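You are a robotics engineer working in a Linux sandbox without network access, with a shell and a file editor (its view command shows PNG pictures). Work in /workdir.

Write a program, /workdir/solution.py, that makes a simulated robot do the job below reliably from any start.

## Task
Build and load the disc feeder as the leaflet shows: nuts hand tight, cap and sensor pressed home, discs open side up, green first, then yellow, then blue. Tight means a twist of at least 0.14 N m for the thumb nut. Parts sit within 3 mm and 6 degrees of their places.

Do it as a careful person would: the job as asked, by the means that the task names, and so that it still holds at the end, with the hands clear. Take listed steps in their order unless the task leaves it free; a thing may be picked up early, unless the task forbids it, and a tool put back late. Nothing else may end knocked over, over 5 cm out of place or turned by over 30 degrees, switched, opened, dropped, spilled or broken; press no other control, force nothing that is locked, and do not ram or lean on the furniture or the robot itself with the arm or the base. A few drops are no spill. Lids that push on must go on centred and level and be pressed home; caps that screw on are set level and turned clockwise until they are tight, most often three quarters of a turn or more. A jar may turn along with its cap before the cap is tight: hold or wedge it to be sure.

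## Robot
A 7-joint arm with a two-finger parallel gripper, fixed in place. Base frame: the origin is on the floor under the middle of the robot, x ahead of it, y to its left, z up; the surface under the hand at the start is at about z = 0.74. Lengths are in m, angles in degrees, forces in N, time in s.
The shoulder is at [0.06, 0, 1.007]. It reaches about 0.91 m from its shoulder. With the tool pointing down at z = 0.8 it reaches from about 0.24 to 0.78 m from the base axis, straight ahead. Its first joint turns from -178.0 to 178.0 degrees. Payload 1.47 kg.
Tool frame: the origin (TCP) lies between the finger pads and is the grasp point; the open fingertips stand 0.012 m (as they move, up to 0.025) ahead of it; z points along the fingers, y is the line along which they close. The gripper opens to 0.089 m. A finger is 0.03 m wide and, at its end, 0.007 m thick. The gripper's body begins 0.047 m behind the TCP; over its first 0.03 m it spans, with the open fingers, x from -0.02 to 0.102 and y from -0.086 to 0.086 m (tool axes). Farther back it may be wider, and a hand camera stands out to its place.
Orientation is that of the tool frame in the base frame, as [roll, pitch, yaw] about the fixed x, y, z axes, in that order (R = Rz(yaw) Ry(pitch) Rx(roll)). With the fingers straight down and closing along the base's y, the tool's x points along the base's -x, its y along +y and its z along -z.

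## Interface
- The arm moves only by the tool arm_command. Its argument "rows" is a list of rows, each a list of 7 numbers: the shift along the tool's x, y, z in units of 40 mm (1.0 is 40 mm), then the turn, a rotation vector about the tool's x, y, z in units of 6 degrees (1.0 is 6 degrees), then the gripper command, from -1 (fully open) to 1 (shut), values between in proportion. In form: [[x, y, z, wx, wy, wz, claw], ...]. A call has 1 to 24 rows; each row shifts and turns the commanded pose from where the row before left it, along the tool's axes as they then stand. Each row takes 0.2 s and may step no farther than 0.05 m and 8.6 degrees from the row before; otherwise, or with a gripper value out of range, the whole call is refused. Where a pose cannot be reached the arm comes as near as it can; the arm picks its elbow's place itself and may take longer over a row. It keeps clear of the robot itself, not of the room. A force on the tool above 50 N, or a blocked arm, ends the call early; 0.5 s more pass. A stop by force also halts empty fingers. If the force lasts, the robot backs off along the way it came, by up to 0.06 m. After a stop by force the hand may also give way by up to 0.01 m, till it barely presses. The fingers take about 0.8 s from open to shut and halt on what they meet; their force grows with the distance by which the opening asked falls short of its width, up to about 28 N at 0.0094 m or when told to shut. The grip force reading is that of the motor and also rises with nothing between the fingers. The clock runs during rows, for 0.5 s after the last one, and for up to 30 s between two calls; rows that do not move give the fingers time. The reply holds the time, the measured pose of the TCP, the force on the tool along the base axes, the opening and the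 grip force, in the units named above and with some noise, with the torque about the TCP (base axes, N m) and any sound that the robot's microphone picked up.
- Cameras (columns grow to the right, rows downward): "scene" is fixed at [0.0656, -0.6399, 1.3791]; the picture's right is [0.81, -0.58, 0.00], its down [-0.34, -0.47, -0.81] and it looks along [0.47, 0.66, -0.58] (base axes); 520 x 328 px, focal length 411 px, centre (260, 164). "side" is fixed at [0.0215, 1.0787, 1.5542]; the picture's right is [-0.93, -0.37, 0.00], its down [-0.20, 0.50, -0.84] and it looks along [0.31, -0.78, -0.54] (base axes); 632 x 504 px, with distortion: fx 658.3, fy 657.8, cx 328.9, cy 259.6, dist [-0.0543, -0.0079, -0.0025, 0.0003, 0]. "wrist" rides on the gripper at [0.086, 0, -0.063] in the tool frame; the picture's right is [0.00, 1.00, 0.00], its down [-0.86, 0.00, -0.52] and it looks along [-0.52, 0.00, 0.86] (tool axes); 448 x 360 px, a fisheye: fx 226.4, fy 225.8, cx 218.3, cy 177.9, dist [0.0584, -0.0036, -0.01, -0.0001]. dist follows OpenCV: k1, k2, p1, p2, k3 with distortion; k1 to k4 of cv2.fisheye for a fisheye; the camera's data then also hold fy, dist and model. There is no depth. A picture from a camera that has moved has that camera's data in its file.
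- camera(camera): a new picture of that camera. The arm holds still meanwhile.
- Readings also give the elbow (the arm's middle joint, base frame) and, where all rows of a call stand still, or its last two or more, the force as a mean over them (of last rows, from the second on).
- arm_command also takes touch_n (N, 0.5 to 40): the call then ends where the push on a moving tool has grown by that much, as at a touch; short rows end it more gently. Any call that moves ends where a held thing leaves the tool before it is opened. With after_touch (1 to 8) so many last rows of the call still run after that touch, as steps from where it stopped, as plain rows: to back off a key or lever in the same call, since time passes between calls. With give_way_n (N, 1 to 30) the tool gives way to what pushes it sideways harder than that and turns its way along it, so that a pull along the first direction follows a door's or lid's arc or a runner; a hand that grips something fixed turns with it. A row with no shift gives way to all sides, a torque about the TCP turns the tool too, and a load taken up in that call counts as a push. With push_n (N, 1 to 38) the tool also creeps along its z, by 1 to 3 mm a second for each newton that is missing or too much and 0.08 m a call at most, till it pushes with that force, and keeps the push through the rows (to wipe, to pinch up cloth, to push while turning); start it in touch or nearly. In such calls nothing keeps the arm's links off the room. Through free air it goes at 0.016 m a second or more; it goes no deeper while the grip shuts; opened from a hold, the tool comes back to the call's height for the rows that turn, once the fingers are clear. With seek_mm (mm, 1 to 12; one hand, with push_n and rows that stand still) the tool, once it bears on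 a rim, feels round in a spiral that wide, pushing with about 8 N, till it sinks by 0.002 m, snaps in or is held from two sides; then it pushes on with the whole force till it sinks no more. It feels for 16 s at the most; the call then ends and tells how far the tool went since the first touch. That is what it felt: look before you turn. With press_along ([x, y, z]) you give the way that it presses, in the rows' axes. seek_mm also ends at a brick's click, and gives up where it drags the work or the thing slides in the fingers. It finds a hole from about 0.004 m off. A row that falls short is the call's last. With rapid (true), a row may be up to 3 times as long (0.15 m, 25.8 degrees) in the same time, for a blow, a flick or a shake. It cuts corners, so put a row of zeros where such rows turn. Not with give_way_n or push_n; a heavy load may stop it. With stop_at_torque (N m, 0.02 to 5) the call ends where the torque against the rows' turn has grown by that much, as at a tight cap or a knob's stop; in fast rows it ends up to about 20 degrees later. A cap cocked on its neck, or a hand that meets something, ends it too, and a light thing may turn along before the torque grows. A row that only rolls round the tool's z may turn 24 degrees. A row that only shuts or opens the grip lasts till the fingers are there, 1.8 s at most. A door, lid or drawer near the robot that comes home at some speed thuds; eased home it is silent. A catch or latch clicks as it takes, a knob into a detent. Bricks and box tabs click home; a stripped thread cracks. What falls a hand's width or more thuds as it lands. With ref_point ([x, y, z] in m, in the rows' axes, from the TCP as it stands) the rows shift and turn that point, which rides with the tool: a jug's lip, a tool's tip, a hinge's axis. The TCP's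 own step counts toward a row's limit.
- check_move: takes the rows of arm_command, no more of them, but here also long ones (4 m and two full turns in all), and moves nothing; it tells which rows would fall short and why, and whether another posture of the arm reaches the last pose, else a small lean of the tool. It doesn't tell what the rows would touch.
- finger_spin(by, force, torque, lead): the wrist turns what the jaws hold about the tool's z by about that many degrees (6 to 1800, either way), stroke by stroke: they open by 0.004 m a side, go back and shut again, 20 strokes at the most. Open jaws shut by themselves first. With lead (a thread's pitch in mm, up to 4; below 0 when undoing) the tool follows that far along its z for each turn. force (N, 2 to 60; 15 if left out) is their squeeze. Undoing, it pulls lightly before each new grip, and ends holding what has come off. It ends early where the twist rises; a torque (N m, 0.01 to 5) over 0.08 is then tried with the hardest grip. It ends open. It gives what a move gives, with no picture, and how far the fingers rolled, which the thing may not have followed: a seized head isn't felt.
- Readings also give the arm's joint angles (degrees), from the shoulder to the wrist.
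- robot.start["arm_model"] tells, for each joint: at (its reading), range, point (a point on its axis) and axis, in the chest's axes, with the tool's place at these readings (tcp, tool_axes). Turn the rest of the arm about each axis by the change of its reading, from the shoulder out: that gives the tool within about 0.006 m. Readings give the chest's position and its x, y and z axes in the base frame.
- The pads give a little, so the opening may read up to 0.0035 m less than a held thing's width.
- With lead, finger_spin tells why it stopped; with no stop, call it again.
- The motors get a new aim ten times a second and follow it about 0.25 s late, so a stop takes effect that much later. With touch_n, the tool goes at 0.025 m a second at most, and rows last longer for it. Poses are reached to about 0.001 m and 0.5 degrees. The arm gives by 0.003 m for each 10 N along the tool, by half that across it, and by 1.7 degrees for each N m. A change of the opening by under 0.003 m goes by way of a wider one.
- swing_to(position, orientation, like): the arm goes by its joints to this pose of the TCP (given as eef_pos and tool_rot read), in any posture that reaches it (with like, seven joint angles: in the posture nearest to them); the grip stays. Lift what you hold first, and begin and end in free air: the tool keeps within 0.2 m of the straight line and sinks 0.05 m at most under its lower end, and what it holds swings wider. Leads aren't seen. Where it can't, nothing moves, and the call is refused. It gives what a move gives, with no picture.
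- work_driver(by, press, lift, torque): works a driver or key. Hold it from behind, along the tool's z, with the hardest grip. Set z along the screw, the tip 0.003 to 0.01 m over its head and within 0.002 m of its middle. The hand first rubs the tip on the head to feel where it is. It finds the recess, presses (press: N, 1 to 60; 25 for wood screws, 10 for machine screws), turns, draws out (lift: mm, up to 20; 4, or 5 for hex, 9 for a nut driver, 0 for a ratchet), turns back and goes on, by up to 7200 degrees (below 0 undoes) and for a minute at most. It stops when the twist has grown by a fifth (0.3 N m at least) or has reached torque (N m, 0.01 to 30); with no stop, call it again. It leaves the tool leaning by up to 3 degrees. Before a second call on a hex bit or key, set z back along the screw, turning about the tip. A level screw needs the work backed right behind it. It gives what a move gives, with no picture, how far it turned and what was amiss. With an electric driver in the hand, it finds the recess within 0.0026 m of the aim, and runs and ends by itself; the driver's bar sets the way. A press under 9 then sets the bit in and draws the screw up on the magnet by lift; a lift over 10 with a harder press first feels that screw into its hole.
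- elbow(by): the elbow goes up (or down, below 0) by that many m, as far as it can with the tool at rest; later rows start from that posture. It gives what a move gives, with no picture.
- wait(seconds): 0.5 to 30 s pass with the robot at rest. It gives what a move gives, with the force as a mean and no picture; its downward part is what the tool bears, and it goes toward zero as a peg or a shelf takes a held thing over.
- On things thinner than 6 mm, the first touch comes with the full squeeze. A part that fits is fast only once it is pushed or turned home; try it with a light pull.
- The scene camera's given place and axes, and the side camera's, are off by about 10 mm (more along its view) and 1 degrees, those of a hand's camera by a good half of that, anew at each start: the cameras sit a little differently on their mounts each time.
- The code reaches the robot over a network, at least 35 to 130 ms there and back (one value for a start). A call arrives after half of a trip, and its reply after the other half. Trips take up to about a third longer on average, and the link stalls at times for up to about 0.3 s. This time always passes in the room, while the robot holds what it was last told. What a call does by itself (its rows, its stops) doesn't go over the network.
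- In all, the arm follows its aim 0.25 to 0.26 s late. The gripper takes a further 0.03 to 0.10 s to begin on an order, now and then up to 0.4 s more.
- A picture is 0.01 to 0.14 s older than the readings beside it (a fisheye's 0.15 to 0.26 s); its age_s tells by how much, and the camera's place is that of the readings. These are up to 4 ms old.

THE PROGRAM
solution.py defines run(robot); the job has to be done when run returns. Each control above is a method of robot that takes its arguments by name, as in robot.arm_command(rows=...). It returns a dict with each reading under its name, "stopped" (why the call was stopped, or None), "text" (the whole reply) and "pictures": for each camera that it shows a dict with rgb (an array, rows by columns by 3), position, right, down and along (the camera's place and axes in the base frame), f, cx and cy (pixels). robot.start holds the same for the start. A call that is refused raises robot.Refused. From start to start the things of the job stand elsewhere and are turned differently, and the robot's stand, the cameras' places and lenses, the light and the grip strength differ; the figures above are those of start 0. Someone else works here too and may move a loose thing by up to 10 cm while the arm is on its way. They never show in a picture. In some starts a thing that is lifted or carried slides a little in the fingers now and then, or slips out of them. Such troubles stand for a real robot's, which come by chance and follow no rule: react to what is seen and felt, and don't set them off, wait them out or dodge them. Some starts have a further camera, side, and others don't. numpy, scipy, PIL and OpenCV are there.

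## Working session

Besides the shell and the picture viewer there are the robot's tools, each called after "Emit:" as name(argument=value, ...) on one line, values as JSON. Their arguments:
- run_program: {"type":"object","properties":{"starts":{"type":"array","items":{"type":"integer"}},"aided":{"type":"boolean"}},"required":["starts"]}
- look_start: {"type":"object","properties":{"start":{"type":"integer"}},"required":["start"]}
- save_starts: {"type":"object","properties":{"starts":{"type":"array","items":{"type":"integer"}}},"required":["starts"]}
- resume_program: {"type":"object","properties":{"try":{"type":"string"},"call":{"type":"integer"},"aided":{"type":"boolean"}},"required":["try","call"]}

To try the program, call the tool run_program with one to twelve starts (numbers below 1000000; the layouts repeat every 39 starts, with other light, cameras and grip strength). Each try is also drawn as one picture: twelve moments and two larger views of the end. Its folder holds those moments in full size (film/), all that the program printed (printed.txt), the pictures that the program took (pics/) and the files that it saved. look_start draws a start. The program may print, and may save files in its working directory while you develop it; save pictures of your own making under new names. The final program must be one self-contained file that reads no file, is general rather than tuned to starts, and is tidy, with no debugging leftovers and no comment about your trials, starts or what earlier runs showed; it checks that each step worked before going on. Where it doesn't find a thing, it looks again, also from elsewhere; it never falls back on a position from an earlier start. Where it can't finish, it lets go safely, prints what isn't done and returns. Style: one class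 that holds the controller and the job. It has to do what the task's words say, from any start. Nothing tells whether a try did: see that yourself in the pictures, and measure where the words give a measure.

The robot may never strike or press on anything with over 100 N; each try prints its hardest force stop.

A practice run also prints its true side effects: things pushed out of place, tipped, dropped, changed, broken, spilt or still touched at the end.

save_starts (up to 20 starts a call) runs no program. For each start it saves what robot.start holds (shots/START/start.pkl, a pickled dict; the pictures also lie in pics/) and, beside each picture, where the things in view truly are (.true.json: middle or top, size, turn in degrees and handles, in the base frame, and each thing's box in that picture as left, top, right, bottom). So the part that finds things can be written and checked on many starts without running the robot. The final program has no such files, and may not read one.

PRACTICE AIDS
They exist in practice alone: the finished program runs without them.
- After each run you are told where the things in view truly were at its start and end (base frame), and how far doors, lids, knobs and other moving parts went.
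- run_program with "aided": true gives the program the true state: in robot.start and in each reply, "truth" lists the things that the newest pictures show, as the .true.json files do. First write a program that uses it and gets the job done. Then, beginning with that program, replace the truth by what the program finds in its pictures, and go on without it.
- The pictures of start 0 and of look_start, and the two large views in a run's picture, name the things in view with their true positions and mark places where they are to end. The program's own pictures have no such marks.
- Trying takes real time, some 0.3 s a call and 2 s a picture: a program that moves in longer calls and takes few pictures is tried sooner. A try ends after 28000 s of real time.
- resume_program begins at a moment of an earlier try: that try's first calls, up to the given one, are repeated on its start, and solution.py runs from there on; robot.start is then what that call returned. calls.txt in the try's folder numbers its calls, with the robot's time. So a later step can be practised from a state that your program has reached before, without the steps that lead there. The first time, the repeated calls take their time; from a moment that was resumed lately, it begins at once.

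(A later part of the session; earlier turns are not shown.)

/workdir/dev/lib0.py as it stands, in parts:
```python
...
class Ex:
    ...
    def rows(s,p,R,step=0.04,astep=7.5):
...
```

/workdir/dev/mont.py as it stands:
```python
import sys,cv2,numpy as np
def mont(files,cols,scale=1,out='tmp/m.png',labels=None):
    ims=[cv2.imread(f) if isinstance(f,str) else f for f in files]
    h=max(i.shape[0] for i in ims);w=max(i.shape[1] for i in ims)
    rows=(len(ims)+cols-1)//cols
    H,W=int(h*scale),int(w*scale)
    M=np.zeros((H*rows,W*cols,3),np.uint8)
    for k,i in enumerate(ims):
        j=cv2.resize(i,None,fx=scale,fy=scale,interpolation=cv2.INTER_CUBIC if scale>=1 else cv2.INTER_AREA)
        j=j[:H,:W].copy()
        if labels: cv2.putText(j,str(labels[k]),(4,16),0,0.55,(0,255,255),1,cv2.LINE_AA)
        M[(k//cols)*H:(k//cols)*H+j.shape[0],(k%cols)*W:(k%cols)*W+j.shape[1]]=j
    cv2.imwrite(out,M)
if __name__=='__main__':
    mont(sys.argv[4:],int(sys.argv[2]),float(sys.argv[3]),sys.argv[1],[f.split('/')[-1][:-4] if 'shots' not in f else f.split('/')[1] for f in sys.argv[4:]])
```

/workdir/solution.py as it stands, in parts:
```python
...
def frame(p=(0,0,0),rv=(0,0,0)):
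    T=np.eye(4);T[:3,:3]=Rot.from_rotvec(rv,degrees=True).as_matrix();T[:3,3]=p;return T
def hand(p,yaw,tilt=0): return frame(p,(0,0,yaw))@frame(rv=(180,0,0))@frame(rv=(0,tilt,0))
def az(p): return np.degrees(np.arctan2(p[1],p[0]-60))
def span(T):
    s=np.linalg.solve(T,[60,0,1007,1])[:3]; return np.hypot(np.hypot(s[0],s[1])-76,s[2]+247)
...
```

Emit:
run_program(starts=[1,7,9,10,12,14,17,18,27,31,34,37], aided=true)

```text
start 1: the program ran to its end; ended at 53 s after 45 calls; force stops 0; side effects: none; picture: runs/009_start1/film.png
truly, at the start (base frame, m): pusher block middle [0.254, 0.226, 0.759], turned -45.0 degrees; air cylinder middle [0.353, 0.449, 0.761], turned 175.0 degrees; magazine bridge middle [0.543, 0.029, 0.748], turned 169.0 degrees; magazine tube middle [0.253, 0.068, 0.78], turned 45.0 degrees; test disc middle [0.668, 0.341, 0.752], turned -102.0 degrees; test disc middle [0.477, 0.364, 0.756], turned 143.0 degrees; test disc middle [0.399, 0.38, 0.756], turned -163.0 degrees; light sensor middle [0.341, -0.171, 0.761], turned 83.0 degrees; thumb nut middle [0.442, -0.289, 0.746], turned -105.0 degrees; thumb nut middle [0.299, -0.213, 0.75], turned 28.0 degrees; pivot cap middle [0.615, 0.338, 0.748], turned 119.0 degrees; kitting tray middle [0.394, 0.381, 0.746], turned -89.0 degrees; linen tray middle [0.368, 0.655, 0.755], turned -90.0 degrees; leaflet middle [0.734, 0.056, 0.873], turned -82.0 degrees
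truly, at the end (base frame, m): pusher block middle [0.254, 0.226, 0.759], turned -45.0 degrees; air cylinder middle [0.353, 0.449, 0.761], turned 175.0 degrees; magazine bridge middle [0.543, 0.029, 0.748], turned 169.0 degrees; magazine tube middle [0.253, 0.068, 0.78], turned 45.0 degrees; test disc middle [0.668, 0.341, 0.752], turned -102.0 degrees; test disc middle [0.477, 0.364, 0.756], turned 143.0 degrees; test disc middle [0.399, 0.38, 0.756], turned -163.0 degrees; light sensor middle [0.341, -0.171, 0.761], turned 83.0 degrees; thumb nut middle [0.442, -0.289, 0.746], turned -105.0 degrees; thumb nut middle [0.299, -0.213, 0.75], turned 28.0 degrees; pivot cap middle [0.615, 0.338, 0.748], turned 119.0 degrees; kitting tray middle [0.394, 0.381, 0.746], turned -89.0 degrees; leaflet middle [0.734, 0.056, 0.873], turned -82.0 degrees; kitting tray middle [0.396, -0.169, 0.746], turned -90.0 degrees
survey short 5.105207199165248 [32.4, -35.5, -10.7, 135.7, -7.7, 71.4, 7.6]
survey short 6.556366374299186 [18.3, -40.4, -19.8, 136.5, -14.6, 74.9, 13.4]
survey short 4.8265758842587605 [9.1, -32.3, -31.9, 129.5, -19.0, 71.4, 16.2]
survey short 5.137849253997981 [9.7, -20.3, -35.5, 137.6, -26.4, 24.7, 19.2]
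survey short 5.053512754826138 [17.8, -30.0, -24.9, 147.7, -27.4, 25.9, 20.2]
survey short 5.429279299848339 [35.1, -26.4, -21.0, 144.8, -20.2, 24.8, 14.5]
survey short 4.048636170577746 [49.8, -10.4, -17.3, 133.5, -8.4, 20.4, 6.3]
cal short 5.1121192022078015 [29.4, -12.2, -16.7, 140.5, -4.4, 51.5, 87.3]

start 7: the program ran to its end; ended at 50 s after 45 calls; force stops 0; side effects: none; picture: runs/009_start7/film.png
truly, at the start (base frame, m): pusher block middle [0.398, 0.748, 0.759], turned 52.0 degrees; air cylinder middle [0.294, 0.355, 0.76], turned 20.0 degrees; magazine bridge middle [0.651, 0.202, 0.752], turned -37.0 degrees; magazine tube middle [0.492, 0.035, 0.78], turned 135.0 degrees; test disc middle [0.144, 0.373, 0.752], turned 64.0 degrees; test disc middle [0.082, 0.433, 0.752], turned -56.0 degrees; test disc middle [0.545, 0.43, 0.752], turned 130.0 degrees; light sensor middle [0.604, 0.377, 0.757], turned 11.0 degrees; thumb nut middle [0.574, 0.011, 0.746], turned 158.0 degrees; thumb nut middle [0.671, 0.071, 0.75], turned 29.0 degrees; pivot cap middle [0.16, 0.529, 0.751], turned -151.0 degrees; kitting tray middle [0.246, 0.529, 0.746], turned -45.0 degrees
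truly, at the end (base frame, m): pusher block middle [0.398, 0.748, 0.759], turned 52.0 degrees; air cylinder middle [0.294, 0.355, 0.76], turned 20.0 degrees; magazine bridge middle [0.651, 0.202, 0.752], turned -37.0 degrees; magazine tube middle [0.492, 0.035, 0.78], turned 135.0 degrees; test disc middle [0.144, 0.373, 0.752], turned 64.0 degrees; test disc middle [0.082, 0.433, 0.752], turned -56.0 degrees; test disc middle [0.545, 0.43, 0.752], turned 130.0 degrees; light sensor middle [0.604, 0.377, 0.757], turned 11.0 degrees; thumb nut middle [0.574, 0.011, 0.746], turned 158.0 degrees; thumb nut middle [0.671, 0.071, 0.75], turned 29.0 degrees; pivot cap middle [0.16, 0.529, 0.751], turned -151.0 degrees; kitting tray middle [0.246, 0.529, 0.746], turned -45.0 degrees; leaflet middle [0.656, 0.577, 0.873], turned -46.0 degrees; kitting tray middle [0.656, 0.139, 0.746], turned -40.0 degrees

start 9: the program ran to its end; ended at 47 s after 45 calls; force stops 0; side effects: none; picture: runs/009_start9/film.png
truly, at the start (base frame, m): pusher block middle [0.18, 0.648, 0.763], turned -50.0 degrees; air cylinder middle [0.251, 0.617, 0.761], turned 40.0 degrees; magazine bridge middle [0.609, 0.219, 0.752], turned -153.0 degrees; magazine tube middle [0.777, 0.487, 0.78], turned 20.0 degrees; test disc middle [0.27, 0.426, 0.752], turned 119.0 degrees; test disc middle [0.215, 0.781, 0.756], turned -92.0 degrees; test disc middle [0.111, 0.457, 0.752], turned -16.0 degrees; light sensor middle [0.685, 0.118, 0.757], turned -92.0 degrees; thumb nut middle [0.542, 0.119, 0.75], turned -103.0 degrees; thumb nut middle [0.339, 0.364, 0.746], turned -111.0 degrees; pivot cap middle [0.056, 0.54, 0.748], turned -125.0 degrees; kitting tray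 middle [0.199, 0.651, 0.746], turned -41.0 degrees
truly, at the end (base frame, m): pusher block middle [0.18, 0.648, 0.763], turned -50.0 degrees; air cylinder middle [0.251, 0.617, 0.761], turned 40.0 degrees; magazine bridge middle [0.609, 0.219, 0.752], turned -153.0 degrees; magazine tube middle [0.777, 0.487, 0.78], turned 20.0 degrees; test disc middle [0.27, 0.426, 0.752], turned 119.0 degrees; test disc middle [0.215, 0.781, 0.756], turned -92.0 degrees; test disc middle [0.111, 0.457, 0.752], turned -16.0 degrees; light sensor middle [0.685, 0.118, 0.757], turned -92.0 degrees; thumb nut middle [0.542, 0.119, 0.75], turned -103.0 degrees; thumb nut middle [0.339, 0.364, 0.746], turned -111.0 degrees; pivot cap middle [0.056, 0.54, 0.748], turned -125.0 degrees; leaflet middle [0.538, 0.719, 0.873], turned -42.0 degrees; kitting tray middle [0.199, 0.651, 0.746], turned -41.0 degrees; kitting tray middle [0.607, 0.221, 0.746], turned -45.0 degrees

start 10: the program ran to its end; ended at 53 s after 45 calls; force stops 0; side effects: none; picture: runs/009_start10/film.png
truly, at the start (base frame, m): pusher block middle [0.262, 0.435, 0.759], turned 20.0 degrees; air cylinder middle [0.212, 0.638, 0.761], turned -174.0 degrees; magazine bridge middle [0.797, 0.356, 0.748], turned 29.0 degrees; magazine tube middle [0.442, 0.159, 0.78], turned 167.0 degrees; test disc middle [0.367, 0.682, 0.756], turned -56.0 degrees; test disc middle [0.142, 0.49, 0.752], turned -115.0 degrees; test disc middle [0.352, 0.305, 0.752], turned 63.0 degrees; light sensor middle [0.539, 0.147, 0.761], turned -59.0 degrees; thumb nut middle [0.596, 0.177, 0.75], turned 14.0 degrees; thumb nut middle [0.472, 0.245, 0.746], turned -127.0 degrees; pivot cap middle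 [0.38, 0.211, 0.748], turned 167.0 degrees; kitting tray middle [0.649, 0.197, 0.746], turned -45.0 degrees
truly, at the end (base frame, m): pusher block middle [0.262, 0.435, 0.759], turned 20.0 degrees; air cylinder middle [0.212, 0.638, 0.761], turned -174.0 degrees; magazine bridge middle [0.797, 0.356, 0.748], turned 29.0 degrees; magazine tube middle [0.442, 0.159, 0.78], turned 167.0 degrees; test disc middle [0.367, 0.682, 0.756], turned -56.0 degrees; test disc middle [0.142, 0.49, 0.752], turned -115.0 degrees; test disc middle [0.352, 0.305, 0.752], turned 63.0 degrees; light sensor middle [0.539, 0.147, 0.761], turned -59.0 degrees; thumb nut middle [0.596, 0.177, 0.75], turned 14.0 degrees; thumb nut middle [0.472, 0.245, 0.746], turned -127.0 degrees; pivot cap middle [0.38, 0.211, 0.748], turned 167.0 degrees; kitting tray middle [0.277, 0.621, 0.746], turned -48.0 degrees; leaflet middle [0.666, 0.663, 0.873], turned -39.0 degrees; kitting tray middle [0.649, 0.197, 0.746], turned -45.0 degrees
survey short 5.05169816295799 [65.4, 9.4, -3.7, 93.8, 0.9, 68.7, -0.2]
survey short 4.989010707124989 [45.1, 10.3, -17.6, 92.7, 3.6, 69.7, -2.2]
survey short 5.031296875113394 [33.4, 25.5, -26.2, 73.0, 12.0, 76.0, -6.7]
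survey short 5.227569027161862 [74.6, 33.1, -2.3, 76.2, 2.1, 34.9, -0.8]

start 12: the program ran to its end; ended at 52 s after 45 calls; force stops 0; side effects: none; picture: runs/009_start12/film.png
truly, at the start (base frame, m): pusher block middle [0.338, 0.197, 0.759], turned 69.0 degrees; air cylinder middle [0.394, 0.433, 0.761], turned -114.0 degrees; magazine bridge middle [0.684, 0.083, 0.752], turned -42.0 degrees; magazine tube middle [0.583, -0.129, 0.78], turned 75.0 degrees; test disc middle [0.642, 0.265, 0.752], turned -104.0 degrees; test disc middle [0.282, 0.477, 0.756], turned -95.0 degrees; test disc middle [0.433, 0.593, 0.752], turned 6.0 degrees; light sensor middle [0.883, 0.148, 0.757], turned -102.0 degrees; thumb nut middle [0.438, 0.042, 0.746], turned -12.0 degrees; thumb nut middle [0.805, 0.158, 0.746], turned 29.0 degrees; pivot cap middle [0.403, 0.136, 0.748], turned 61.0 degrees; kitting tray middle [0.283, 0.402, 0.746], turned -33.0 degrees; linen tray middle [0.08, 0.582, 0.755], turned -45.0 degrees
truly, at the end (base frame, m): pusher block middle [0.338, 0.197, 0.759], turned 69.0 degrees; air cylinder middle [0.394, 0.433, 0.761], turned -114.0 degrees; magazine bridge middle [0.684, 0.083, 0.752], turned -42.0 degrees; magazine tube middle [0.583, -0.129, 0.78], turned 75.0 degrees; test disc middle [0.642, 0.265, 0.752], turned -104.0 degrees; test disc middle [0.282, 0.477, 0.756], turned -95.0 degrees; test disc middle [0.433, 0.593, 0.752], turned 6.0 degrees; light sensor middle [0.883, 0.148, 0.757], turned -102.0 degrees; thumb nut middle [0.438, 0.042, 0.746], turned -12.0 degrees; thumb nut middle [0.805, 0.158, 0.746], turned 29.0 degrees; pivot cap middle [0.403, 0.136, 0.748], turned 61.0 degrees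; leaflet middle [0.691, 0.467, 0.873], turned -35.0 degrees; kitting tray middle [0.283, 0.402, 0.746], turned -33.0 degrees; kitting tray middle [0.684, 0.02, 0.746], turned -45.0 degrees
survey short 4.069449847670901 [35.2, 6.6, -23.8, 97.3, 3.0, 68.5, -1.8]
survey short 4.776978489643851 [21.2, 37.6, -24.3, 71.3, 22.7, 38.8, -12.3]
survey short 5.167256928428792 [39.2, 15.2, -24.3, 105.2, 12.5, 25.3, -8.1]
survey short 4.5959264054720625 [49.4, 2.1, -18.3, 119.5, 1.5, 22.2, -1.2]
survey short 5.031044708624541 [56.3, -2.2, -8.9, 125.1, -0.3, 21.2, 0.0]

start 14: the program ran to its end; ended at 51 s after 45 calls; force stops 0; side effects: none; picture: runs/009_start14/film.png
truly, at the start (base frame, m): pusher block middle [0.431, 0.705, 0.759], turned 145.0 degrees; air cylinder middle [0.329, 0.485, 0.761], turned -14.0 degrees; magazine bridge middle [0.617, -0.033, 0.752], turned -134.0 degrees; magazine tube middle [0.811, 0.147, 0.78], turned 162.0 degrees; test disc middle [0.34, 0.182, 0.752], turned 10.0 degrees; test disc middle [0.255, 0.215, 0.752], turned -138.0 degrees; test disc middle [0.212, 0.338, 0.756], turned -41.0 degrees; light sensor middle [0.678, 0.05, 0.761], turned -158.0 degrees; thumb nut middle [0.379, 0.101, 0.746], turned 153.0 degrees; thumb nut middle [0.576, -0.122, 0.746], turned 86.0 degrees; pivot cap middle [0.085, 0.38, 0.748], turned 104.0 degrees; kitting tray middle [0.281, 0.423, 0.746], turned -45.0 degrees; linen tray middle [0.08, 0.582, 0.755], turned -45.0 degrees; leaflet middle [0.632, 0.49, 0.873], turned -35.0 degrees
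truly, at the end (base frame, m): pusher block middle [0.431, 0.705, 0.759], turned 145.0 degrees; air cylinder middle [0.329, 0.485, 0.761], turned -14.0 degrees; magazine bridge middle [0.617, -0.033, 0.752], turned -134.0 degrees; magazine tube middle [0.811, 0.147, 0.78], turned 162.0 degrees; test disc middle [0.34, 0.182, 0.752], turned 10.0 degrees; test disc middle [0.255, 0.215, 0.752], turned -138.0 degrees; test disc middle [0.212, 0.338, 0.756], turned -41.0 degrees; light sensor middle [0.678, 0.05, 0.761], turned -158.0 degrees; thumb nut middle [0.379, 0.101, 0.746], turned 153.0 degrees; thumb nut middle [0.576, -0.122, 0.746], turned 86.0 degrees; pivot cap middle [0.085, 0.38, 0.748], turned 104.0 degrees; leaflet middle [0.632, 0.49, 0.873], turned -35.0 degrees; kitting tray middle [0.281, 0.423, 0.746], turned -45.0 degrees; kitting tray middle [0.693, 0.029, 0.746], turned -53.0 degrees

start 17: the program ran to its end; ended at 54 s after 45 calls; force stops 0; side effects: none; picture: runs/009_start17/film.png
truly, at the start (base frame, m): pusher block middle [0.367, -0.235, 0.759], turned -144.0 degrees; air cylinder middle [0.631, -0.139, 0.761], turned -149.0 degrees; magazine bridge middle [0.226, -0.635, 0.752], turned 179.0 degrees; magazine tube middle [0.142, -0.565, 0.784], turned -139.0 degrees; test disc middle [0.808, -0.232, 0.752], turned 162.0 degrees; test disc middle [0.685, -0.22, 0.756], turned 30.0 degrees; test disc middle [0.779, -0.42, 0.752], turned 113.0 degrees; light sensor middle [0.473, -0.493, 0.757], turned 76.0 degrees; thumb nut middle [0.295, -0.511, 0.746], turned -47.0 degrees; thumb nut middle [0.431, -0.558, 0.746], turned -71.0 degrees; pivot cap middle [0.565, -0.083, 0.751], turned 162.0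 degrees; kitting tray middle [0.2, -0.6, 0.746], turned -136.0 degrees
truly, at the end (base frame, m): pusher block middle [0.367, -0.235, 0.759], turned -144.0 degrees; air cylinder middle [0.631, -0.139, 0.761], turned -149.0 degrees; magazine bridge middle [0.226, -0.635, 0.752], turned 179.0 degrees; magazine tube middle [0.142, -0.565, 0.784], turned -139.0 degrees; test disc middle [0.808, -0.232, 0.752], turned 162.0 degrees; test disc middle [0.685, -0.22, 0.756], turned 30.0 degrees; test disc middle [0.779, -0.42, 0.752], turned 113.0 degrees; light sensor middle [0.473, -0.493, 0.757], turned 76.0 degrees; thumb nut middle [0.295, -0.511, 0.746], turned -47.0 degrees; thumb nut middle [0.431, -0.558, 0.746], turned -71.0 degrees; pivot cap middle [0.565, -0.083, 0.751], turned 162.0 degrees; kitting tray middle [0.6, -0.175, 0.746], turned -135.0 degrees; leaflet middle [0.592, -0.661, 0.873], turned -128.0 degrees; kitting tray middle [0.2, -0.6, 0.746], turned -136.0 degrees
survey short 4.182631703380546 [-22.3, 2.9, -7.1, 100.4, 0.4, 68.7, -0.8]
survey short 4.0379661798800495 [-11.7, 25.1, -6.8, 89.5, 4.7, 29.2, -2.4]

start 18: the program ran to its end; ended at 52 s after 45 calls; force stops 0; side effects: none; picture: runs/009_start18/film.png
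truly, at the start (base frame, m): pusher block middle [0.187, 0.378, 0.759], turned 122.0 degrees; air cylinder middle [0.103, 0.632, 0.761], turned 132.0 degrees; magazine bridge middle [0.535, 0.28, 0.752], turned -42.0 degrees; magazine tube middle [0.533, 0.445, 0.78], turned -144.0 degrees; test disc middle [0.328, 0.797, 0.752], turned -87.0 degrees; test disc middle [0.053, 0.586, 0.756], turned -81.0 degrees; test disc middle [0.403, 0.587, 0.752], turned 28.0 degrees; light sensor middle [0.507, 0.142, 0.761], turned 60.0 degrees; thumb nut middle [0.317, 0.345, 0.746], turned -110.0 degrees; thumb nut middle [0.317, 0.227, 0.746], turned -34.0 degrees; pivot cap middle [0.22, 0.716, 0.751], turned -48.0 degrees; kitting tray middle [0.124, 0.641, 0.746], turned -48.0 degrees; linen tray middle [-0.062, 0.794, 0.755], turned -45.0 degrees
truly, at the end (base frame, m): pusher block middle [0.187, 0.378, 0.759], turned 122.0 degrees; air cylinder middle [0.103, 0.632, 0.761], turned 132.0 degrees; magazine bridge middle [0.535, 0.28, 0.752], turned -42.0 degrees; magazine tube middle [0.533, 0.445, 0.78], turned -144.0 degrees; test disc middle [0.328, 0.797, 0.752], turned -87.0 degrees; test disc middle [0.053, 0.586, 0.756], turned -81.0 degrees; test disc middle [0.403, 0.587, 0.752], turned 28.0 degrees; light sensor middle [0.507, 0.142, 0.761], turned 60.0 degrees; thumb nut middle [0.317, 0.345, 0.746], turned -110.0 degrees; thumb nut middle [0.317, 0.227, 0.746], turned -34.0 degrees; pivot cap middle [0.22, 0.716, 0.751], turned -48.0 degrees; kitting tray middle [0.124, 0.641, 0.746], turned -48.0 degrees; leaflet middle [0.605, 0.597, 0.873], turned -44.0 degrees; kitting tray middle [0.536, 0.217, 0.746], turned -45.0 degrees
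survey short 4.445765993594681 [83.5, 33.7, -2.2, 74.7, 2.5, 35.8, -1.5]

start 27: the program ran to its end; ended at 50 s after 45 calls; force stops 0; side effects: none; picture: runs/009_start27/film.png
truly, at the start (base frame, m): pusher block middle [0.443, 0.471, 0.763], turned 131.0 degrees; air cylinder middle [0.263, 0.161, 0.757], turned -51.0 degrees; magazine bridge middle [0.445, -0.197, 0.752], turned 21.0 degrees; magazine tube middle [0.327, -0.204, 0.784], turned -171.0 degrees; test disc middle [0.546, 0.267, 0.752], turned 158.0 degrees; test disc middle [0.702, 0.421, 0.752], turned 84.0 degrees; test disc middle [0.297, 0.274, 0.752], turned -122.0 degrees; light sensor middle [0.215, -0.199, 0.757], turned -97.0 degrees; thumb nut middle [0.673, -0.219, 0.746], turned 25.0 degrees; thumb nut middle [0.251, 0.021, 0.746], turned -165.0 degrees; pivot cap middle [0.298, 0.447, 0.751], turned -115.0 degrees; leaflet middle [0.74, 0.06, 0.873], turned -102.0 degrees; kitting tray middle [0.398, -0.17, 0.746], turned -90.0 degrees
truly, at the end (base frame, m): pusher block middle [0.443, 0.471, 0.763], turned 131.0 degrees; air cylinder middle [0.263, 0.161, 0.757], turned -51.0 degrees; magazine bridge middle [0.445, -0.197, 0.752], turned 21.0 degrees; magazine tube middle [0.327, -0.204, 0.784], turned -171.0 degrees; test disc middle [0.546, 0.267, 0.752], turned 158.0 degrees; test disc middle [0.702, 0.421, 0.752], turned 84.0 degrees; test disc middle [0.297, 0.274, 0.752], turned -122.0 degrees; light sensor middle [0.215, -0.199, 0.757], turned -97.0 degrees; thumb nut middle [0.673, -0.219, 0.746], turned 25.0 degrees; thumb nut middle [0.251, 0.021, 0.746], turned -165.0 degrees; pivot cap middle [0.298, 0.447, 0.751], turned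 -115.0 degrees; kitting tray middle [0.378, 0.419, 0.746], turned -94.0 degrees; leaflet middle [0.74, 0.06, 0.873], turned -102.0 degrees; kitting tray middle [0.398, -0.17, 0.746], turned -90.0 degrees

start 31: the program ran to its end; ended at 51 s after 45 calls; force stops 0; side effects: none; picture: runs/009_start31/film.png
truly, at the start (base frame, m): pusher block middle [0.365, 0.152, 0.759], turned -46.0 degrees; air cylinder middle [0.27, 0.137, 0.757], turned -83.0 degrees; magazine bridge middle [0.437, -0.218, 0.752], turned 93.0 degrees; magazine tube middle [0.689, -0.332, 0.78], turned 55.0 degrees; test disc middle [0.344, 0.343, 0.756], turned -91.0 degrees; test disc middle [0.486, 0.377, 0.756], turned -43.0 degrees; test disc middle [0.545, 0.236, 0.756], turned 26.0 degrees; light sensor middle [0.378, -0.026, 0.757], turned 168.0 degrees; thumb nut middle [0.311, -0.238, 0.75], turned 109.0 degrees; thumb nut middle [0.325, -0.035, 0.746], turned 23.0 degrees; pivot cap middle [0.272, 0.02, 0.748], turned -170.0 degrees; kitting tray middle [0.43, -0.258, 0.746], turned -93.0 degrees
truly, at the end (base frame, m): pusher block middle [0.365, 0.152, 0.759], turned -46.0 degrees; air cylinder middle [0.27, 0.137, 0.757], turned -83.0 degrees; magazine bridge middle [0.437, -0.218, 0.752], turned 93.0 degrees; magazine tube middle [0.689, -0.332, 0.78], turned 55.0 degrees; test disc middle [0.344, 0.343, 0.756], turned -91.0 degrees; test disc middle [0.486, 0.377, 0.756], turned -43.0 degrees; test disc middle [0.545, 0.236, 0.756], turned 26.0 degrees; light sensor middle [0.378, -0.026, 0.757], turned 168.0 degrees; thumb nut middle [0.311, -0.238, 0.75], turned 109.0 degrees; thumb nut middle [0.325, -0.035, 0.746], turned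 23.0 degrees; pivot cap middle [0.272, 0.02, 0.748], turned -170.0 degrees; kitting tray middle [0.451, 0.319, 0.746], turned -94.0 degrees; leaflet middle [0.784, 0.014, 0.873], turned -106.0 degrees; kitting tray middle [0.43, -0.258, 0.746], turned -93.0 degrees

start 34: the program ran to its end; ended at 50 s after 45 calls; force stops 0; side effects: none; picture: runs/009_start34/film.png
truly, at the start (base frame, m): pusher block middle [0.267, 0.326, 0.759], turned 150.0 degrees; air cylinder middle [0.434, 0.754, 0.757], turned 99.0 degrees; magazine bridge middle [0.431, 0.224, 0.748], turned 40.0 degrees; magazine tube middle [0.612, 0.374, 0.78], turned -70.0 degrees; test disc middle [0.205, 0.599, 0.756], turned -107.0 degrees; test disc middle [0.436, 0.621, 0.752], turned -97.0 degrees; test disc middle [0.269, 0.474, 0.756], turned -69.0 degrees; light sensor middle [0.809, 0.223, 0.757], turned -32.0 degrees; thumb nut middle [0.603, 0.03, 0.75], turned 30.0 degrees; thumb nut middle [0.306, 0.232, 0.746], turned 144.0 degrees; pivot cap middle [0.165, 0.461, 0.751], turned -116.0 degrees; kitting tray middle [0.216, 0.528, 0.746], turned -49.0 degrees; kitting tray middle [0.626, 0.116, 0.746], turned -55.0 degrees; leaflet middle [0.703, 0.514, 0.873], turned -49.0 degrees
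truly, at the end (base frame, m): pusher block middle [0.267, 0.326, 0.759], turned 150.0 degrees; air cylinder middle [0.434, 0.754, 0.757], turned 99.0 degrees; magazine bridge middle [0.431, 0.224, 0.748], turned 40.0 degrees; magazine tube middle [0.612, 0.374, 0.78], turned -70.0 degrees; test disc middle [0.205, 0.599, 0.756], turned -107.0 degrees; test disc middle [0.436, 0.621, 0.752], turned -97.0 degrees; test disc middle [0.269, 0.474, 0.756], turned -69.0 degrees; light sensor middle [0.809, 0.223, 0.757], turned -32.0 degrees; thumb nut middle [0.603, 0.03, 0.75], turned 30.0 degrees; thumb nut middle [0.306, 0.232, 0.746], turned 144.0 degrees; pivot cap middle [0.165, 0.461, 0.751], turned -116.0 degrees; leaflet middle [0.703, 0.514, 0.873], turned -49.0 degrees; kitting tray middle [0.216, 0.528, 0.746], turned -49.0 degrees; kitting tray middle [0.626, 0.116, 0.746], turned -55.0 degrees
survey short 4.660055099562721 [40.2, 3.7, -17.5, 101.1, 1.1, 67.2, -1.0]
survey short 4.257196958479552 [31.6, 30.4, -23.5, 82.4, 19.2, 34.2, -10.7]

start 37: the program ran to its end; ended at 50 s after 45 calls; force stops 0; side effects: none; picture: runs/009_start37/film.png
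truly, at the start (base frame, m): pusher block middle [0.541, 0.361, 0.759], turned -108.0 degrees; air cylinder middle [0.38, 0.13, 0.757], turned -122.0 degrees; magazine bridge middle [0.689, -0.054, 0.752], turned 136.0 degrees; magazine tube middle [0.767, 0.146, 0.78], turned 117.0 degrees; test disc middle [0.716, 0.208, 0.752], turned 126.0 degrees; test disc middle [0.405, 0.457, 0.756], turned -48.0 degrees; test disc middle [0.66, 0.261, 0.752], turned -114.0 degrees; light sensor middle [0.784, -0.06, 0.761], turned -1.0 degrees; thumb nut middle [0.5, 0.008, 0.746], turned 26.0 degrees; thumb nut middle [0.892, 0.052, 0.746], turned 24.0 degrees; pivot cap middle [0.534, 0.541, 0.748], turned 57.0 degrees
truly, at the end (base frame, m): pusher block middle [0.541, 0.361, 0.759], turned -108.0 degrees; air cylinder middle [0.38, 0.13, 0.757], turned -122.0 degrees; magazine bridge middle [0.689, -0.054, 0.752], turned 136.0 degrees; magazine tube middle [0.767, 0.146, 0.78], turned 117.0 degrees; test disc middle [0.716, 0.208, 0.752], turned 126.0 degrees; test disc middle [0.405, 0.457, 0.756], turned -48.0 degrees; test disc middle [0.66, 0.261, 0.752], turned -114.0 degrees; light sensor middle [0.784, -0.06, 0.761], turned -1.0 degrees; thumb nut middle [0.5, 0.008, 0.746], turned 26.0 degrees; thumb nut middle [0.892, 0.052, 0.746], turned 24.0 degrees; pivot cap middle [0.534, 0.541, 0.748], turned 57.0 degrees; leaflet middle [0.799, 0.354, 0.873], turned -50.0 degrees; kitting tray middle [0.349, 0.386, 0.746], turned -43.0 degrees; kitting tray middle [0.755, -0.051, 0.746], turned -45.0 degrees
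survey short 4.078132882126058 [24.8, 15.0, -23.5, 86.7, 6.4, 71.6, -4.2]
```

```bash
cd /workdir && cat > dev/an1.py <<'E'
import pickle,glob,numpy as np,sys
sys.path.insert(0,'.')
from scipy.spatial.transform import Rotation as Rot
from solution import frame,hand,az,span
np.set_printoptions(precision=1,suppress=True,linewidth=200)
M=np.eye(4);M[:3,:3]=Rot.from_euler('xyz',[-31.15,0,90],degrees=True).as_matrix();M[:3,3]=[86.2,0,-63.5]
for f in sorted(glob.glob('runs/00[89]_start*/survey.pkl')):
    d=pickle.load(open(f,'rb'));F=d['feeder'];W=frame((F[0]*1e3,F[1]*1e3,740),(0,0,F[2]));poses=[]
    for xs,y,tilt in(((-360,-180,0,180,360),30,8),((360,180,0,-180,-360),120,36)):
        for x in xs:
            c=(W@[x,y,390,1])[:3]
            while True:
                T=hand(c,az(c),tilt)@frame((-86,0,63))
                if span(T)<630: break
                c[:2]+=(np.array([60,0])-c[:2])*0.02
            poses.append(T)
    for x,psi,tilt,dd in((0,-90,0,240),(-40,0,20,220),(50,0,-5,230),(0,90,0,240)):
        c=(W@[x,0,20,1])[:3];poses.append(hand(c,az(c)+psi,tilt)@frame(-(np.array([86,0,-63])+dd*np.array([-0.517,0,0.856]))))
    E=np.array([v['tool'][:3,3]-T[:3,3] for v,T in zip(d['views'],poses)]);A=np.array([Rot.from_matrix(v['tool'][:3,:3]@T[:3,:3].T).as_rotvec(degrees=True) for v,T in zip(d['views'],poses)])
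    O=np.array([np.array(v['position'])*1e3-(v['tool']@M)[:3,3] for v in d['views']])
    print(f.split('/')[1],'err',np.linalg.norm(E,axis=1),'ang',np.linalg.norm(A,axis=1).round(1),'off',O.mean(0),O.std(0))
    if 'start1/' in f or 'start12' in f: print(E.T)
E
python3 dev/an1.py; cat runs/009_start1/calls.txt | head -20
```

```text
008_start0 err [1.  1.9 2.5 1.8 1.4 3.  2.9 1.2 1.9 2.8 1.9 0.8 1.1 0.8] ang [0.3 0.4 0.1 0.2 0.6 0.2 0.3 0.4 0.4 0.3 0.5 0.3 0.4 0.4] off [ 0.2 -1.8  0.2] [0.2 0.2 0.1]
008_start2 err [1.3 0.9 1.1 1.3 1.8 1.4 1.5 2.3 1.  2.5 0.9 1.6 0.5 1.7] ang [0.3 0.2 0.  0.3 0.4 0.4 0.3 0.2 0.4 0.4 0.2 0.4 0.1 0.2] off [-1.6 -0.2  0.2] [0.2 0.2 0.1]
009_start1 err [2.5 2.7 5.1 6.6 4.8 5.1 5.1 5.4 4.  3.6 5.1 1.7 2.  2. ] ang [0.3 0.2 0.3 0.3 0.2 0.2 0.4 0.3 0.3 0.3 0.3 0.3 0.5 0.3] off [ 0.  -1.6  0.1] [0.2 0.2 0.2]
[[-0.  -1.6  2.3  3.  -4.  -0.1 -2.2  2.2 -0.7  2.8  0.5  0.9 -1.   1.3]
 [-1.8  2.2  4.2 -5.6 -0.1 -1.5 -0.8 -1.1  1.5  1.8 -5.1  0.2  1.8 -1.5]
 [ 1.7 -0.1 -1.7  1.6 -2.7  4.9 -4.5  4.8 -3.7 -1.6  0.6 -1.4  0.2  0.3]]
009_start10 err [3.3 5.1 1.6 5.  5.  2.5 2.7 3.1 3.2 5.2 3.3 3.1 2.6 3.1] ang [0.2 0.2 0.3 0.2 0.1 0.2 0.3 0.3 0.2 0.3 0.3 0.5 0.2 0.1] off [1.4 0.8 0. ] [0.2 0.2 0.1]
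009_start12 err [1.7 3.6 1.4 4.1 2.  4.8 5.2 4.6 5.  1.9 3.2 1.8 1.1 2. ] ang [0.3 0.5 0.2 0.2 0.2 0.2 0.4 0.4 0.2 0.3 0.3 0.2 0.3 0.4] off [ 1.4 -0.4  0.1] [0.2 0.2 0.1]
[[ 0.2 -2.9  1.   0.1 -0.9  1.8 -0.9  2.  -2.   0.2 -0.7  1.5 -0.7  1.2]
 [-0.5 -0.1 -0.9  4.1  0.8 -3.  -0.2  3.4 -3.  -0.7  2.7 -0.1 -0.  -0.4]
 [-1.6  2.1 -0.2 -0.1  1.6  3.2 -5.1  2.4 -3.5  1.8  1.6 -1.   0.9  1.6]]
009_start14 err [1.3 2.  3.8 1.6 2.3 1.6 2.  3.3 1.8 2.2 2.8 0.7 1.5 1.4] ang [0.4 0.2 0.3 0.2 0.  0.3 0.4 0.3 0.1 0.2 0.6 0.3 0.4 0.3] off [-1.  -0.3 -0. ] [0.1 0.1 0.2]
009_start17 err [0.4 4.2 3.6 1.3 1.8 2.3 1.1 3.  2.8 4.  1.1 0.9 1.2 0.9] ang [0.6 0.4 0.4 0.3 0.3 0.5 0.3 0.2 0.5 0.4 0.4 0.3 0.3 0.3] off [0.8 1.6 0.2] [0.2 0.1 0.2]
009_start18 err [1.6 1.4 1.4 2.4 2.3 3.  2.7 1.8 3.8 4.4 1.1 0.6 1.2 1.9] ang [0.1 0.4 0.2 0.1 0.4 0.3 0.3 0.3 0.3 0.3 0.3 0.4 0.2 0.2] off [ 1.6 -0.6  0.2] [0.1 0.2 0.1]
009_start27 err [1.8 2.7 2.1 3.3 2.8 2.  1.1 1.5 3.9 2.8 1.7 0.8 0.9 1.4] ang [0.4 0.4 0.1 0.3 0.1 0.2 0.1 0.3 0.1 0.2 0.4 0.2 0.1 0.2] off [-0.7  0.7 -0. ] [0.1 0.2 0.2]
009_start31 err [1.4 2.4 3.  2.8 2.4 2.3 2.3 2.7 2.7 1.7 2.9 0.6 2.9 2.3] ang [0.1 0.3 0.4 0.3 0.1 0.2 0.3 0.4 0.3 0.3 0.3 0.3 0.2 0.1] off [ 0.9 -1.5  0.2] [0.2 0.2 0.1]
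009_start34 err [1.9 1.3 2.1 4.7 2.6 4.3 3.8 2.8 2.4 1.5 1.6 1.7 1.3 0.5] ang [0.4 0.2 0.1 0.1 0.3 0.3 0.3 0.3 0.3 0.4 0.1 0.  0.2 0.1] off [ 0.2 -1.4  0.1] [0.1 0.2 0.1]
009_start37 err [2.2 0.7 2.1 4.1 2.2 2.2 3.7 1.8 3.8 3.6 1.2 2.5 0.6 1.3] ang [0.5 0.5 0.2 0.3 0.2 0.4 0.4 0.3 0.3 0.1 0.4 0.2 0.2 0.3] off [ 1.4 -0.6  0.1] [0.2 0.2 0.2]
009_start7 err [1.1 1.  1.6 2.5 1.  1.2 2.  1.4 1.6 0.3 3.2 1.2 1.5 1.3] ang [0.4 0.3 0.4 0.2 0.5 0.3 0.3 0.2 0.4 0.2 0.3 0.3 0.3 0.5] off [-1.6 -0.   0.2] [0.1 0.2 0.1]
009_start9 err [0.4 1.4 1.2 1.  1.3 0.4 1.3 1.8 0.3 3.4 1.4 1.  0.4 0.6] ang [0.2 0.  0.3 0.2 0.3 0.2 0.3 0.4 0.4 0.4 0.4 0.3 0.2 0.3] off [-1.3  0.9  0.1] [0.2 0.2 0.1]
1 1.0 s arm_command
2 4.7 s swing_to
3 5.7 s arm_command
4 6.8 s wait
5 7.0 s camera
6 9.3 s arm_command
7 10.5 s wait
8 10.6 s camera
9 12.1 s arm_command
10 13.2 s wait
11 13.3 s camera
12 14.7 s arm_command
13 15.9 s wait
14 16.0 s camera
15 17.6 s arm_command
16 18.7 s wait
17 18.8 s camera
18 21.1 s arm_command
19 22.2 s wait
20 22.4 s camera
```

```bash
cd /workdir && cp solution.py dev/surv_filled.py && cat > solution.py <<'E'
import numpy as np
from scipy.spatial.transform import Rotation as Rot
np.set_printoptions(precision=2,suppress=True,linewidth=200)
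def frame(p=(0,0,0),rv=(0,0,0)):
    T=np.eye(4);T[:3,:3]=Rot.from_rotvec(rv,degrees=True).as_matrix();T[:3,3]=p;return T
def hand(p,yaw,tilt=0): return frame(p,(0,0,yaw))@frame(rv=(180,0,0))@frame(rv=(0,tilt,0))
def run(robot):
    S={'last':robot.start}
    def cur():
        T=np.eye(4);T[:3,:3]=Rot.from_euler('xyz',S['last']['tool_rot'],degrees=True).as_matrix();T[:3,3]=np.array(S['last']['eef_pos'])*1e3;return T
    def go(T,step=45,astep=8,pad=0,**k):
        C=S['cmd'];rv=Rot.from_matrix(C[:3,:3].T@T[:3,:3]).as_rotvec(degrees=True);d=T[:3,3]-C[:3,3];n=int(max(1,np.ceil(np.linalg.norm(d)/step),np.ceil(np.linalg.norm(rv)/astep)));rows=[];R=C[:3,:3]
        for i in range(n): rows.append([*map(float,R.T@d/n/40),*map(float,rv/n/6),-1]);R=R@Rot.from_rotvec(rv/n,degrees=True).as_matrix()
        rows+=[[0,0,0,0,0,0,-1]]*pad
        for i in range(0,len(rows),24): S['last']=robot.arm_command(rows=rows[i:i+24],**k)
        S['cmd']=T
    def err(T): 
        C=cur();return np.r_[C[:3,3]-T[:3,3],Rot.from_matrix(C[:3,:3]@T[:3,:3].T).as_rotvec(degrees=True)]
    T=hand((450,100,1050),0)
    S['last']=robot.swing_to(position=list(T[:3,3]/1e3),orientation=[180,0,0],like=[15,0,0,100,0,80,0]);S['cmd']=T
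    print('swing',err(T))
    rng=np.random.default_rng(0)
    for i in range(6):
        T=hand((400+rng.uniform(-80,120),rng.uniform(-200,200),1000+rng.uniform(-50,50)),rng.uniform(-60,60))
        go(T);a=err(T);S['last']=robot.wait(seconds=1);b=err(T)
        print('big ',a,b)
        T=frame((0,0,-20))@T;go(T,step=4);print(' down',err(T))
        for k in range(3):
            e=err(T);C=S['cmd'].copy();C[:3,3]-=e[:3];C[:3,:3]=Rot.from_rotvec(-e[3:],degrees=True).as_matrix()@C[:3,:3];go(C);print(' corr',err(T))
        D=frame((0,0,-10))
        for k in range(2):
            T=D@T;go(D@S['cmd'],step=2);print(' down',err(T))
E
```

```text
(no output)
```

Emit:
run_program(starts=[1,10])

```text
start 1: the program ran to its end; ended at 74 s after 49 calls; force stops 0; side effects: none; picture: runs/010_start1/film.png
truly, at the start (base frame, m): pusher block middle [0.254, 0.226, 0.759], turned -45.0 degrees; air cylinder middle [0.353, 0.449, 0.761], turned 175.0 degrees; magazine bridge middle [0.543, 0.029, 0.748], turned 169.0 degrees; magazine tube middle [0.253, 0.068, 0.78], turned 45.0 degrees; test disc middle [0.668, 0.341, 0.752], turned -102.0 degrees; test disc middle [0.477, 0.364, 0.756], turned 143.0 degrees; test disc middle [0.399, 0.38, 0.756], turned -163.0 degrees; light sensor middle [0.341, -0.171, 0.761], turned 83.0 degrees; thumb nut middle [0.442, -0.289, 0.746], turned -105.0 degrees; thumb nut middle [0.299, -0.213, 0.75], turned 28.0 degrees; pivot cap middle [0.615, 0.338, 0.748], turned 119.0 degrees; kitting tray middle [0.394, 0.381, 0.746], turned -89.0 degrees; linen tray middle [0.368, 0.655, 0.755], turned -90.0 degrees; leaflet middle [0.734, 0.056, 0.873], turned -82.0 degrees
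truly, at the end (base frame, m): pusher block middle [0.254, 0.226, 0.759], turned -45.0 degrees; air cylinder middle [0.353, 0.449, 0.761], turned 175.0 degrees; magazine bridge middle [0.543, 0.029, 0.748], turned 169.0 degrees; magazine tube middle [0.253, 0.068, 0.78], turned 45.0 degrees; test disc middle [0.668, 0.341, 0.752], turned -102.0 degrees; test disc middle [0.477, 0.364, 0.756], turned 143.0 degrees; test disc middle [0.399, 0.38, 0.756], turned -163.0 degrees; light sensor middle [0.341, -0.171, 0.761], turned 83.0 degrees; thumb nut middle [0.442, -0.289, 0.746], turned -105.0 degrees; thumb nut middle [0.299, -0.213, 0.75], turned 28.0 degrees; pivot cap middle [0.615, 0.338, 0.748], turned 119.0 degrees; kitting tray middle [0.396, -0.169, 0.746], turned -90.0 degrees
swing [-0.5  0.   0.   0.1 -0.1 -0.1]
big  [ 1.41  0.79  1.4   0.07 -0.31 -0.08] [ 1.41  0.79  1.4   0.07 -0.31  0.02]
 down [-0.39  0.09  0.4   0.11 -0.17  0.02]
 corr [ 0.51 -0.31 -0.6  -0.28  0.06 -0.08]
 corr [-0.49 -0.01 -0.2   0.08  0.05  0.12]
 corr [-0.49 -0.01 -0.2   0.08  0.05  0.02]
 down [ 0.51 -0.61 -0.7   0.08  0.05  0.02]
 down [0.91 0.69 1.2  0.08 0.05 0.12]
big  [-0.15  1.6   0.94 -0.27 -0.14 -0.04] [-0.25  1.3   0.74 -0.18 -0.09 -0.24]
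 down [-0.85  0.3  -0.46 -0.18 -0.09 -0.24]
 corr [-0.05 -0.4  -0.16  0.17  0.32  0.26]
 corr [-0.15 -0.1   0.04 -0.18 -0.09 -0.14]
 corr [ 1.35 -0.1   0.04  0.19 -0.35  0.26]
 down [ 0.95  1.    0.24  0.14 -0.27  0.16]
 down [ 1.85  0.6  -0.36  0.14 -0.27  0.16]
big  [-0.32  0.07 -0.59  0.1  -0.17  0.17] [-0.42  0.27 -0.59  0.1  -0.17  0.07]
 down [ 0.68  0.27 -0.79  0.05 -0.09  0.17]
 corr [ 0.48  0.47  1.01 -0.14  0.04 -0.33]
 corr [-0.52 -0.33  0.01 -0.09 -0.05  0.27]
 corr [-0.42  0.27  0.61  0.12  0.19 -0.13]
 down [-0.22  0.67 -0.59  0.12  0.19 -0.03]
 down [-1.32  0.57 -0.79  0.12  0.19 -0.03]
big  [ 0.02  1.07 -2.77  0.16 -0.13  0.02] [-0.18  1.77 -2.77  0.09 -0.2  -0.08]
 down [-0.78  0.57 -0.67  0.09 -0.2  -0.08]
 corr [ 0.32 -0.03  0.83  0.09 -0.2  -0.08]
 corr [ 0.42  0.47 -1.17  0.02  0.5   0.42]
 corr [-0.18 -0.83  0.83 -0.36  0.03 -0.18]
 down [-1.08 -1.23  0.43 -0.3   0.11 -0.18]
 down [-0.68 -0.73  0.43 -0.3   0.11 -0.08]
big  [-0.54  1.42 -1.87 -0.2   0.03  0.18] [-0.34  0.92 -1.67 -0.    0.    0.08]
 down [-0.74 -0.08 -1.37  0.    0.   -0.02]
 corr [ 0.06  1.02  1.13 -0.    0.    0.08]
 corr [ 0.06 -0.68 -0.17  0.   -0.   -0.02]
 corr [ 0.26 -0.38  0.53  0.   -0.    0.08]
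 down [ 1.16 -1.08 -0.87  0.    0.   -0.02]
 down [ 1.56 -1.08  0.43  0.   -0.    0.08]
big  [-0.56  1.09 -4.36  0.    0.   -0.26] [-0.06  1.29 -4.26 -0.03  0.1  -0.26]
 down [ 0.04  0.49  0.24  0.    0.   -0.26]
 corr [-0.06  0.69  0.14 -0.03  0.1   0.24]
 corr [ 0.14 -1.51 -1.06 -0.03  0.1   0.24]
 corr [-0.26  0.19  0.94 -0.03  0.1  -0.26]
 down [-0.16 -0.11  0.44 -0.03  0.1  -0.26]
 down [-0.16  0.09  0.14 -0.03  0.1  -0.26]

start 10: the program ran to its end; ended at 68 s after 49 calls; force stops 0; side effects: none; picture: runs/010_start10/film.png
truly, at the start (base frame, m): pusher block middle [0.262, 0.435, 0.759], turned 20.0 degrees; air cylinder middle [0.212, 0.638, 0.761], turned -174.0 degrees; magazine bridge middle [0.797, 0.356, 0.748], turned 29.0 degrees; magazine tube middle [0.442, 0.159, 0.78], turned 167.0 degrees; test disc middle [0.367, 0.682, 0.756], turned -56.0 degrees; test disc middle [0.142, 0.49, 0.752], turned -115.0 degrees; test disc middle [0.352, 0.305, 0.752], turned 63.0 degrees; light sensor middle [0.539, 0.147, 0.761], turned -59.0 degrees; thumb nut middle [0.596, 0.177, 0.75], turned 14.0 degrees; thumb nut middle [0.472, 0.245, 0.746], turned -127.0 degrees; pivot cap middle [0.38, 0.211, 0.748], turned 167.0 degrees; kitting tray middle [0.649, 0.197, 0.746], turned -45.0 degrees
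truly, at the end (base frame, m): pusher block middle [0.262, 0.435, 0.759], turned 20.0 degrees; air cylinder middle [0.212, 0.638, 0.761], turned -174.0 degrees; magazine bridge middle [0.797, 0.356, 0.748], turned 29.0 degrees; magazine tube middle [0.442, 0.159, 0.78], turned 167.0 degrees; test disc middle [0.367, 0.682, 0.756], turned -56.0 degrees; test disc middle [0.142, 0.49, 0.752], turned -115.0 degrees; test disc middle [0.352, 0.305, 0.752], turned 63.0 degrees; light sensor middle [0.539, 0.147, 0.761], turned -59.0 degrees; thumb nut middle [0.596, 0.177, 0.75], turned 14.0 degrees; thumb nut middle [0.472, 0.245, 0.746], turned -127.0 degrees; pivot cap middle [0.38, 0.211, 0.748], turned 167.0 degrees
swing [-0.2 -0.2  0.1 -0.1  0.1 -0.2]
big  [-1.89  2.49  0.5   0.19 -0.12  0.12] [-1.89  2.79  0.7   0.11 -0.17  0.32]
 down [-1.19 -0.01  0.9   0.05 -0.08 -0.18]
 corr [ 0.91 -0.01 -0.5   0.05 -0.08  0.32]
 corr [ 0.01  0.49 -0.3  -0.41  0.1  -0.18]
 corr [-0.39 -0.41  0.6   0.05 -0.08 -0.18]
 down [-0.79 -0.01 -0.5   0.14 -0.03 -0.18]
 down [-0.49 -0.11  0.    0.14 -0.03 -0.18]
big  [ 0.25  0.8   2.04 -0.04 -0.13  0.06] [-0.25  0.4   2.24 -0.04 -0.13 -0.04]
 down [-0.55 -0.6   0.74 -0.04 -0.13 -0.04]
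 corr [ 0.05  0.3  -0.26 -0.04 -0.13 -0.04]
 corr [-0.25  0.4  -0.26  0.17  0.32 -0.14]
 corr [ 0.55  0.3  -0.06 -0.04 -0.13 -0.04]
 down [-0.55  0.4  -0.96 -0.04 -0.13 -0.04]
 down [ 0.45  0.1   0.64 -0.04 -0.13 -0.04]
big  [-1.22  0.57 -0.09  0.1  -0.17 -0.23] [-0.82  0.37 -0.09  0.01 -0.22 -0.13]
 down [ 0.48  0.27  0.91  0.1  -0.17 -0.03]
 corr [ 0.78  0.47  0.01  0.01 -0.22 -0.13]
 corr [-0.62 -0.03 -0.09 -0.17  0.48 -0.13]
 corr [-0.02  0.47  0.61  0.02 -0.22  0.47]
 down [-0.02 -0.83 -0.19  0.1  -0.17  0.37]
 down [-1.22 -1.23 -0.39  0.02 -0.22  0.47]
big  [1.42 1.07 1.43 0.13 0.16 0.02] [ 1.22  1.27  1.23 -0.01  0.14 -0.08]
 down [ 0.02  0.17  0.63  0.05  0.22 -0.08]
 corr [ 0.12  0.47 -0.77 -0.17 -0.37 -0.08]
 corr [-0.68 -0.73 -0.27  0.05  0.22 -0.08]
 corr [-0.28  0.37  1.03 -0.01  0.14 -0.08]
 down [ 0.52 -0.33  0.23  0.05  0.22 -0.08]
 down [-0.18  0.57  1.53 -0.01  0.14 -0.08]
big  [ 0.66  0.52  3.63 -0.28  0.15  0.08] [ 0.96  0.02  3.93 -0.18  0.13 -0.02]
 down [-0.64 -0.08  1.03 -0.18  0.13 -0.02]
 corr [ 0.56 -0.38  1.03  0.3  -0.05 -0.02]
 corr [ 0.26  1.42 -1.27 -0.18  0.13 -0.12]
 corr [-0.64 -0.18  0.03  0.03 -0.41 -0.02]
 down [-0.94 -0.18 -0.07 -0.05 -0.3  -0.02]
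 down [-1.44  0.12  0.13 -0.05 -0.3  -0.02]
big  [-1.16  1.69 -0.76  0.19 -0.26 -0.16] [-0.96  1.99 -0.16  0.    0.   -0.26]
 down [-0.06  1.39 -0.16  0.1   0.03 -0.26]
 corr [ 0.14 -1.11  0.84  0.1   0.03  0.24]
 corr [-0.26  0.29  0.04 -0.    0.    0.24]
 corr [ 0.54 -0.11  0.04 -0.   -0.   -0.26]
 down [-0.66  0.49  0.14 -0.   -0.   -0.26]
 down [-0.56  0.39 -0.56 -0.   -0.   -0.26]
```

```bash
cd /workdir && python3 - <<'E'
import pickle,sys,cv2,numpy as np
sys.path.insert(0,'dev')
from mont import mont
d=pickle.load(open('runs/009_start9/survey.pkl','rb'))
v=d['views'][0];print({k:(x if k!='rgb' else x.shape) for k,x in v.items()})
print(d['start']['truth'] if not isinstance(d['start']['truth'],list) else d['start']['truth'][:2])
mont([v['rgb'][:,:,::-1].copy() for v in d['views'][:12]],4,1,'tmp/a.png')
E
```

```text
{'position': array([0.1772, 0.739 , 1.1302]), 'right': array([ 9.872e-01, -1.593e-01, -1.000e-04]), 'down': array([-0.1463, -0.9068,  0.3952]), 'along': array([-0.0631, -0.3901, -0.9186]), 'f': 226.4, 'cx': 218.3, 'cy': 177.9, 'fy': 225.8, 'dist': array([ 0.0584, -0.0036, -0.01  , -0.0001]), 'model': 'fisheye', 'age_s': 0.174, 'rgb': (360, 448, 3), 'tag': 'survey', 'tool': array([[ 1.56694764e-01,  9.87413807e-01,  2.14645126e-02,
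         1.66400000e+02],
       [ 9.78278097e-01, -1.58158067e-01,  1.34007430e-01,
         6.62000000e+02],
       [ 1.35715572e-01,  1.38777878e-16, -9.90747840e-01,
         1.05540000e+03],
       [ 0.00000000e+00,  0.00000000e+00,  0.00000000e+00,
         1.00000000e+00]]), 'gap': 88.9, 'q': [80.0, 37.6, 1.7, 51.6, -1.1, 83.0, 0.5]}
[{'name': 'pusher block', 'centre': [0.18, 0.648, 0.763], 'size': [0.066, 0.042, 0.038], 'yaw': -50.0, 'tilt': 0, 'foot_top_z': [0.744, 0.782]}, {'name': 'air cylinder', 'centre': [0.251, 0.617, 0.761], 'size': [0.133, 0.024, 0.035], 'yaw': 40.0, 'tilt': 0, 'foot_top_z': [0.744, 0.779]}]
```

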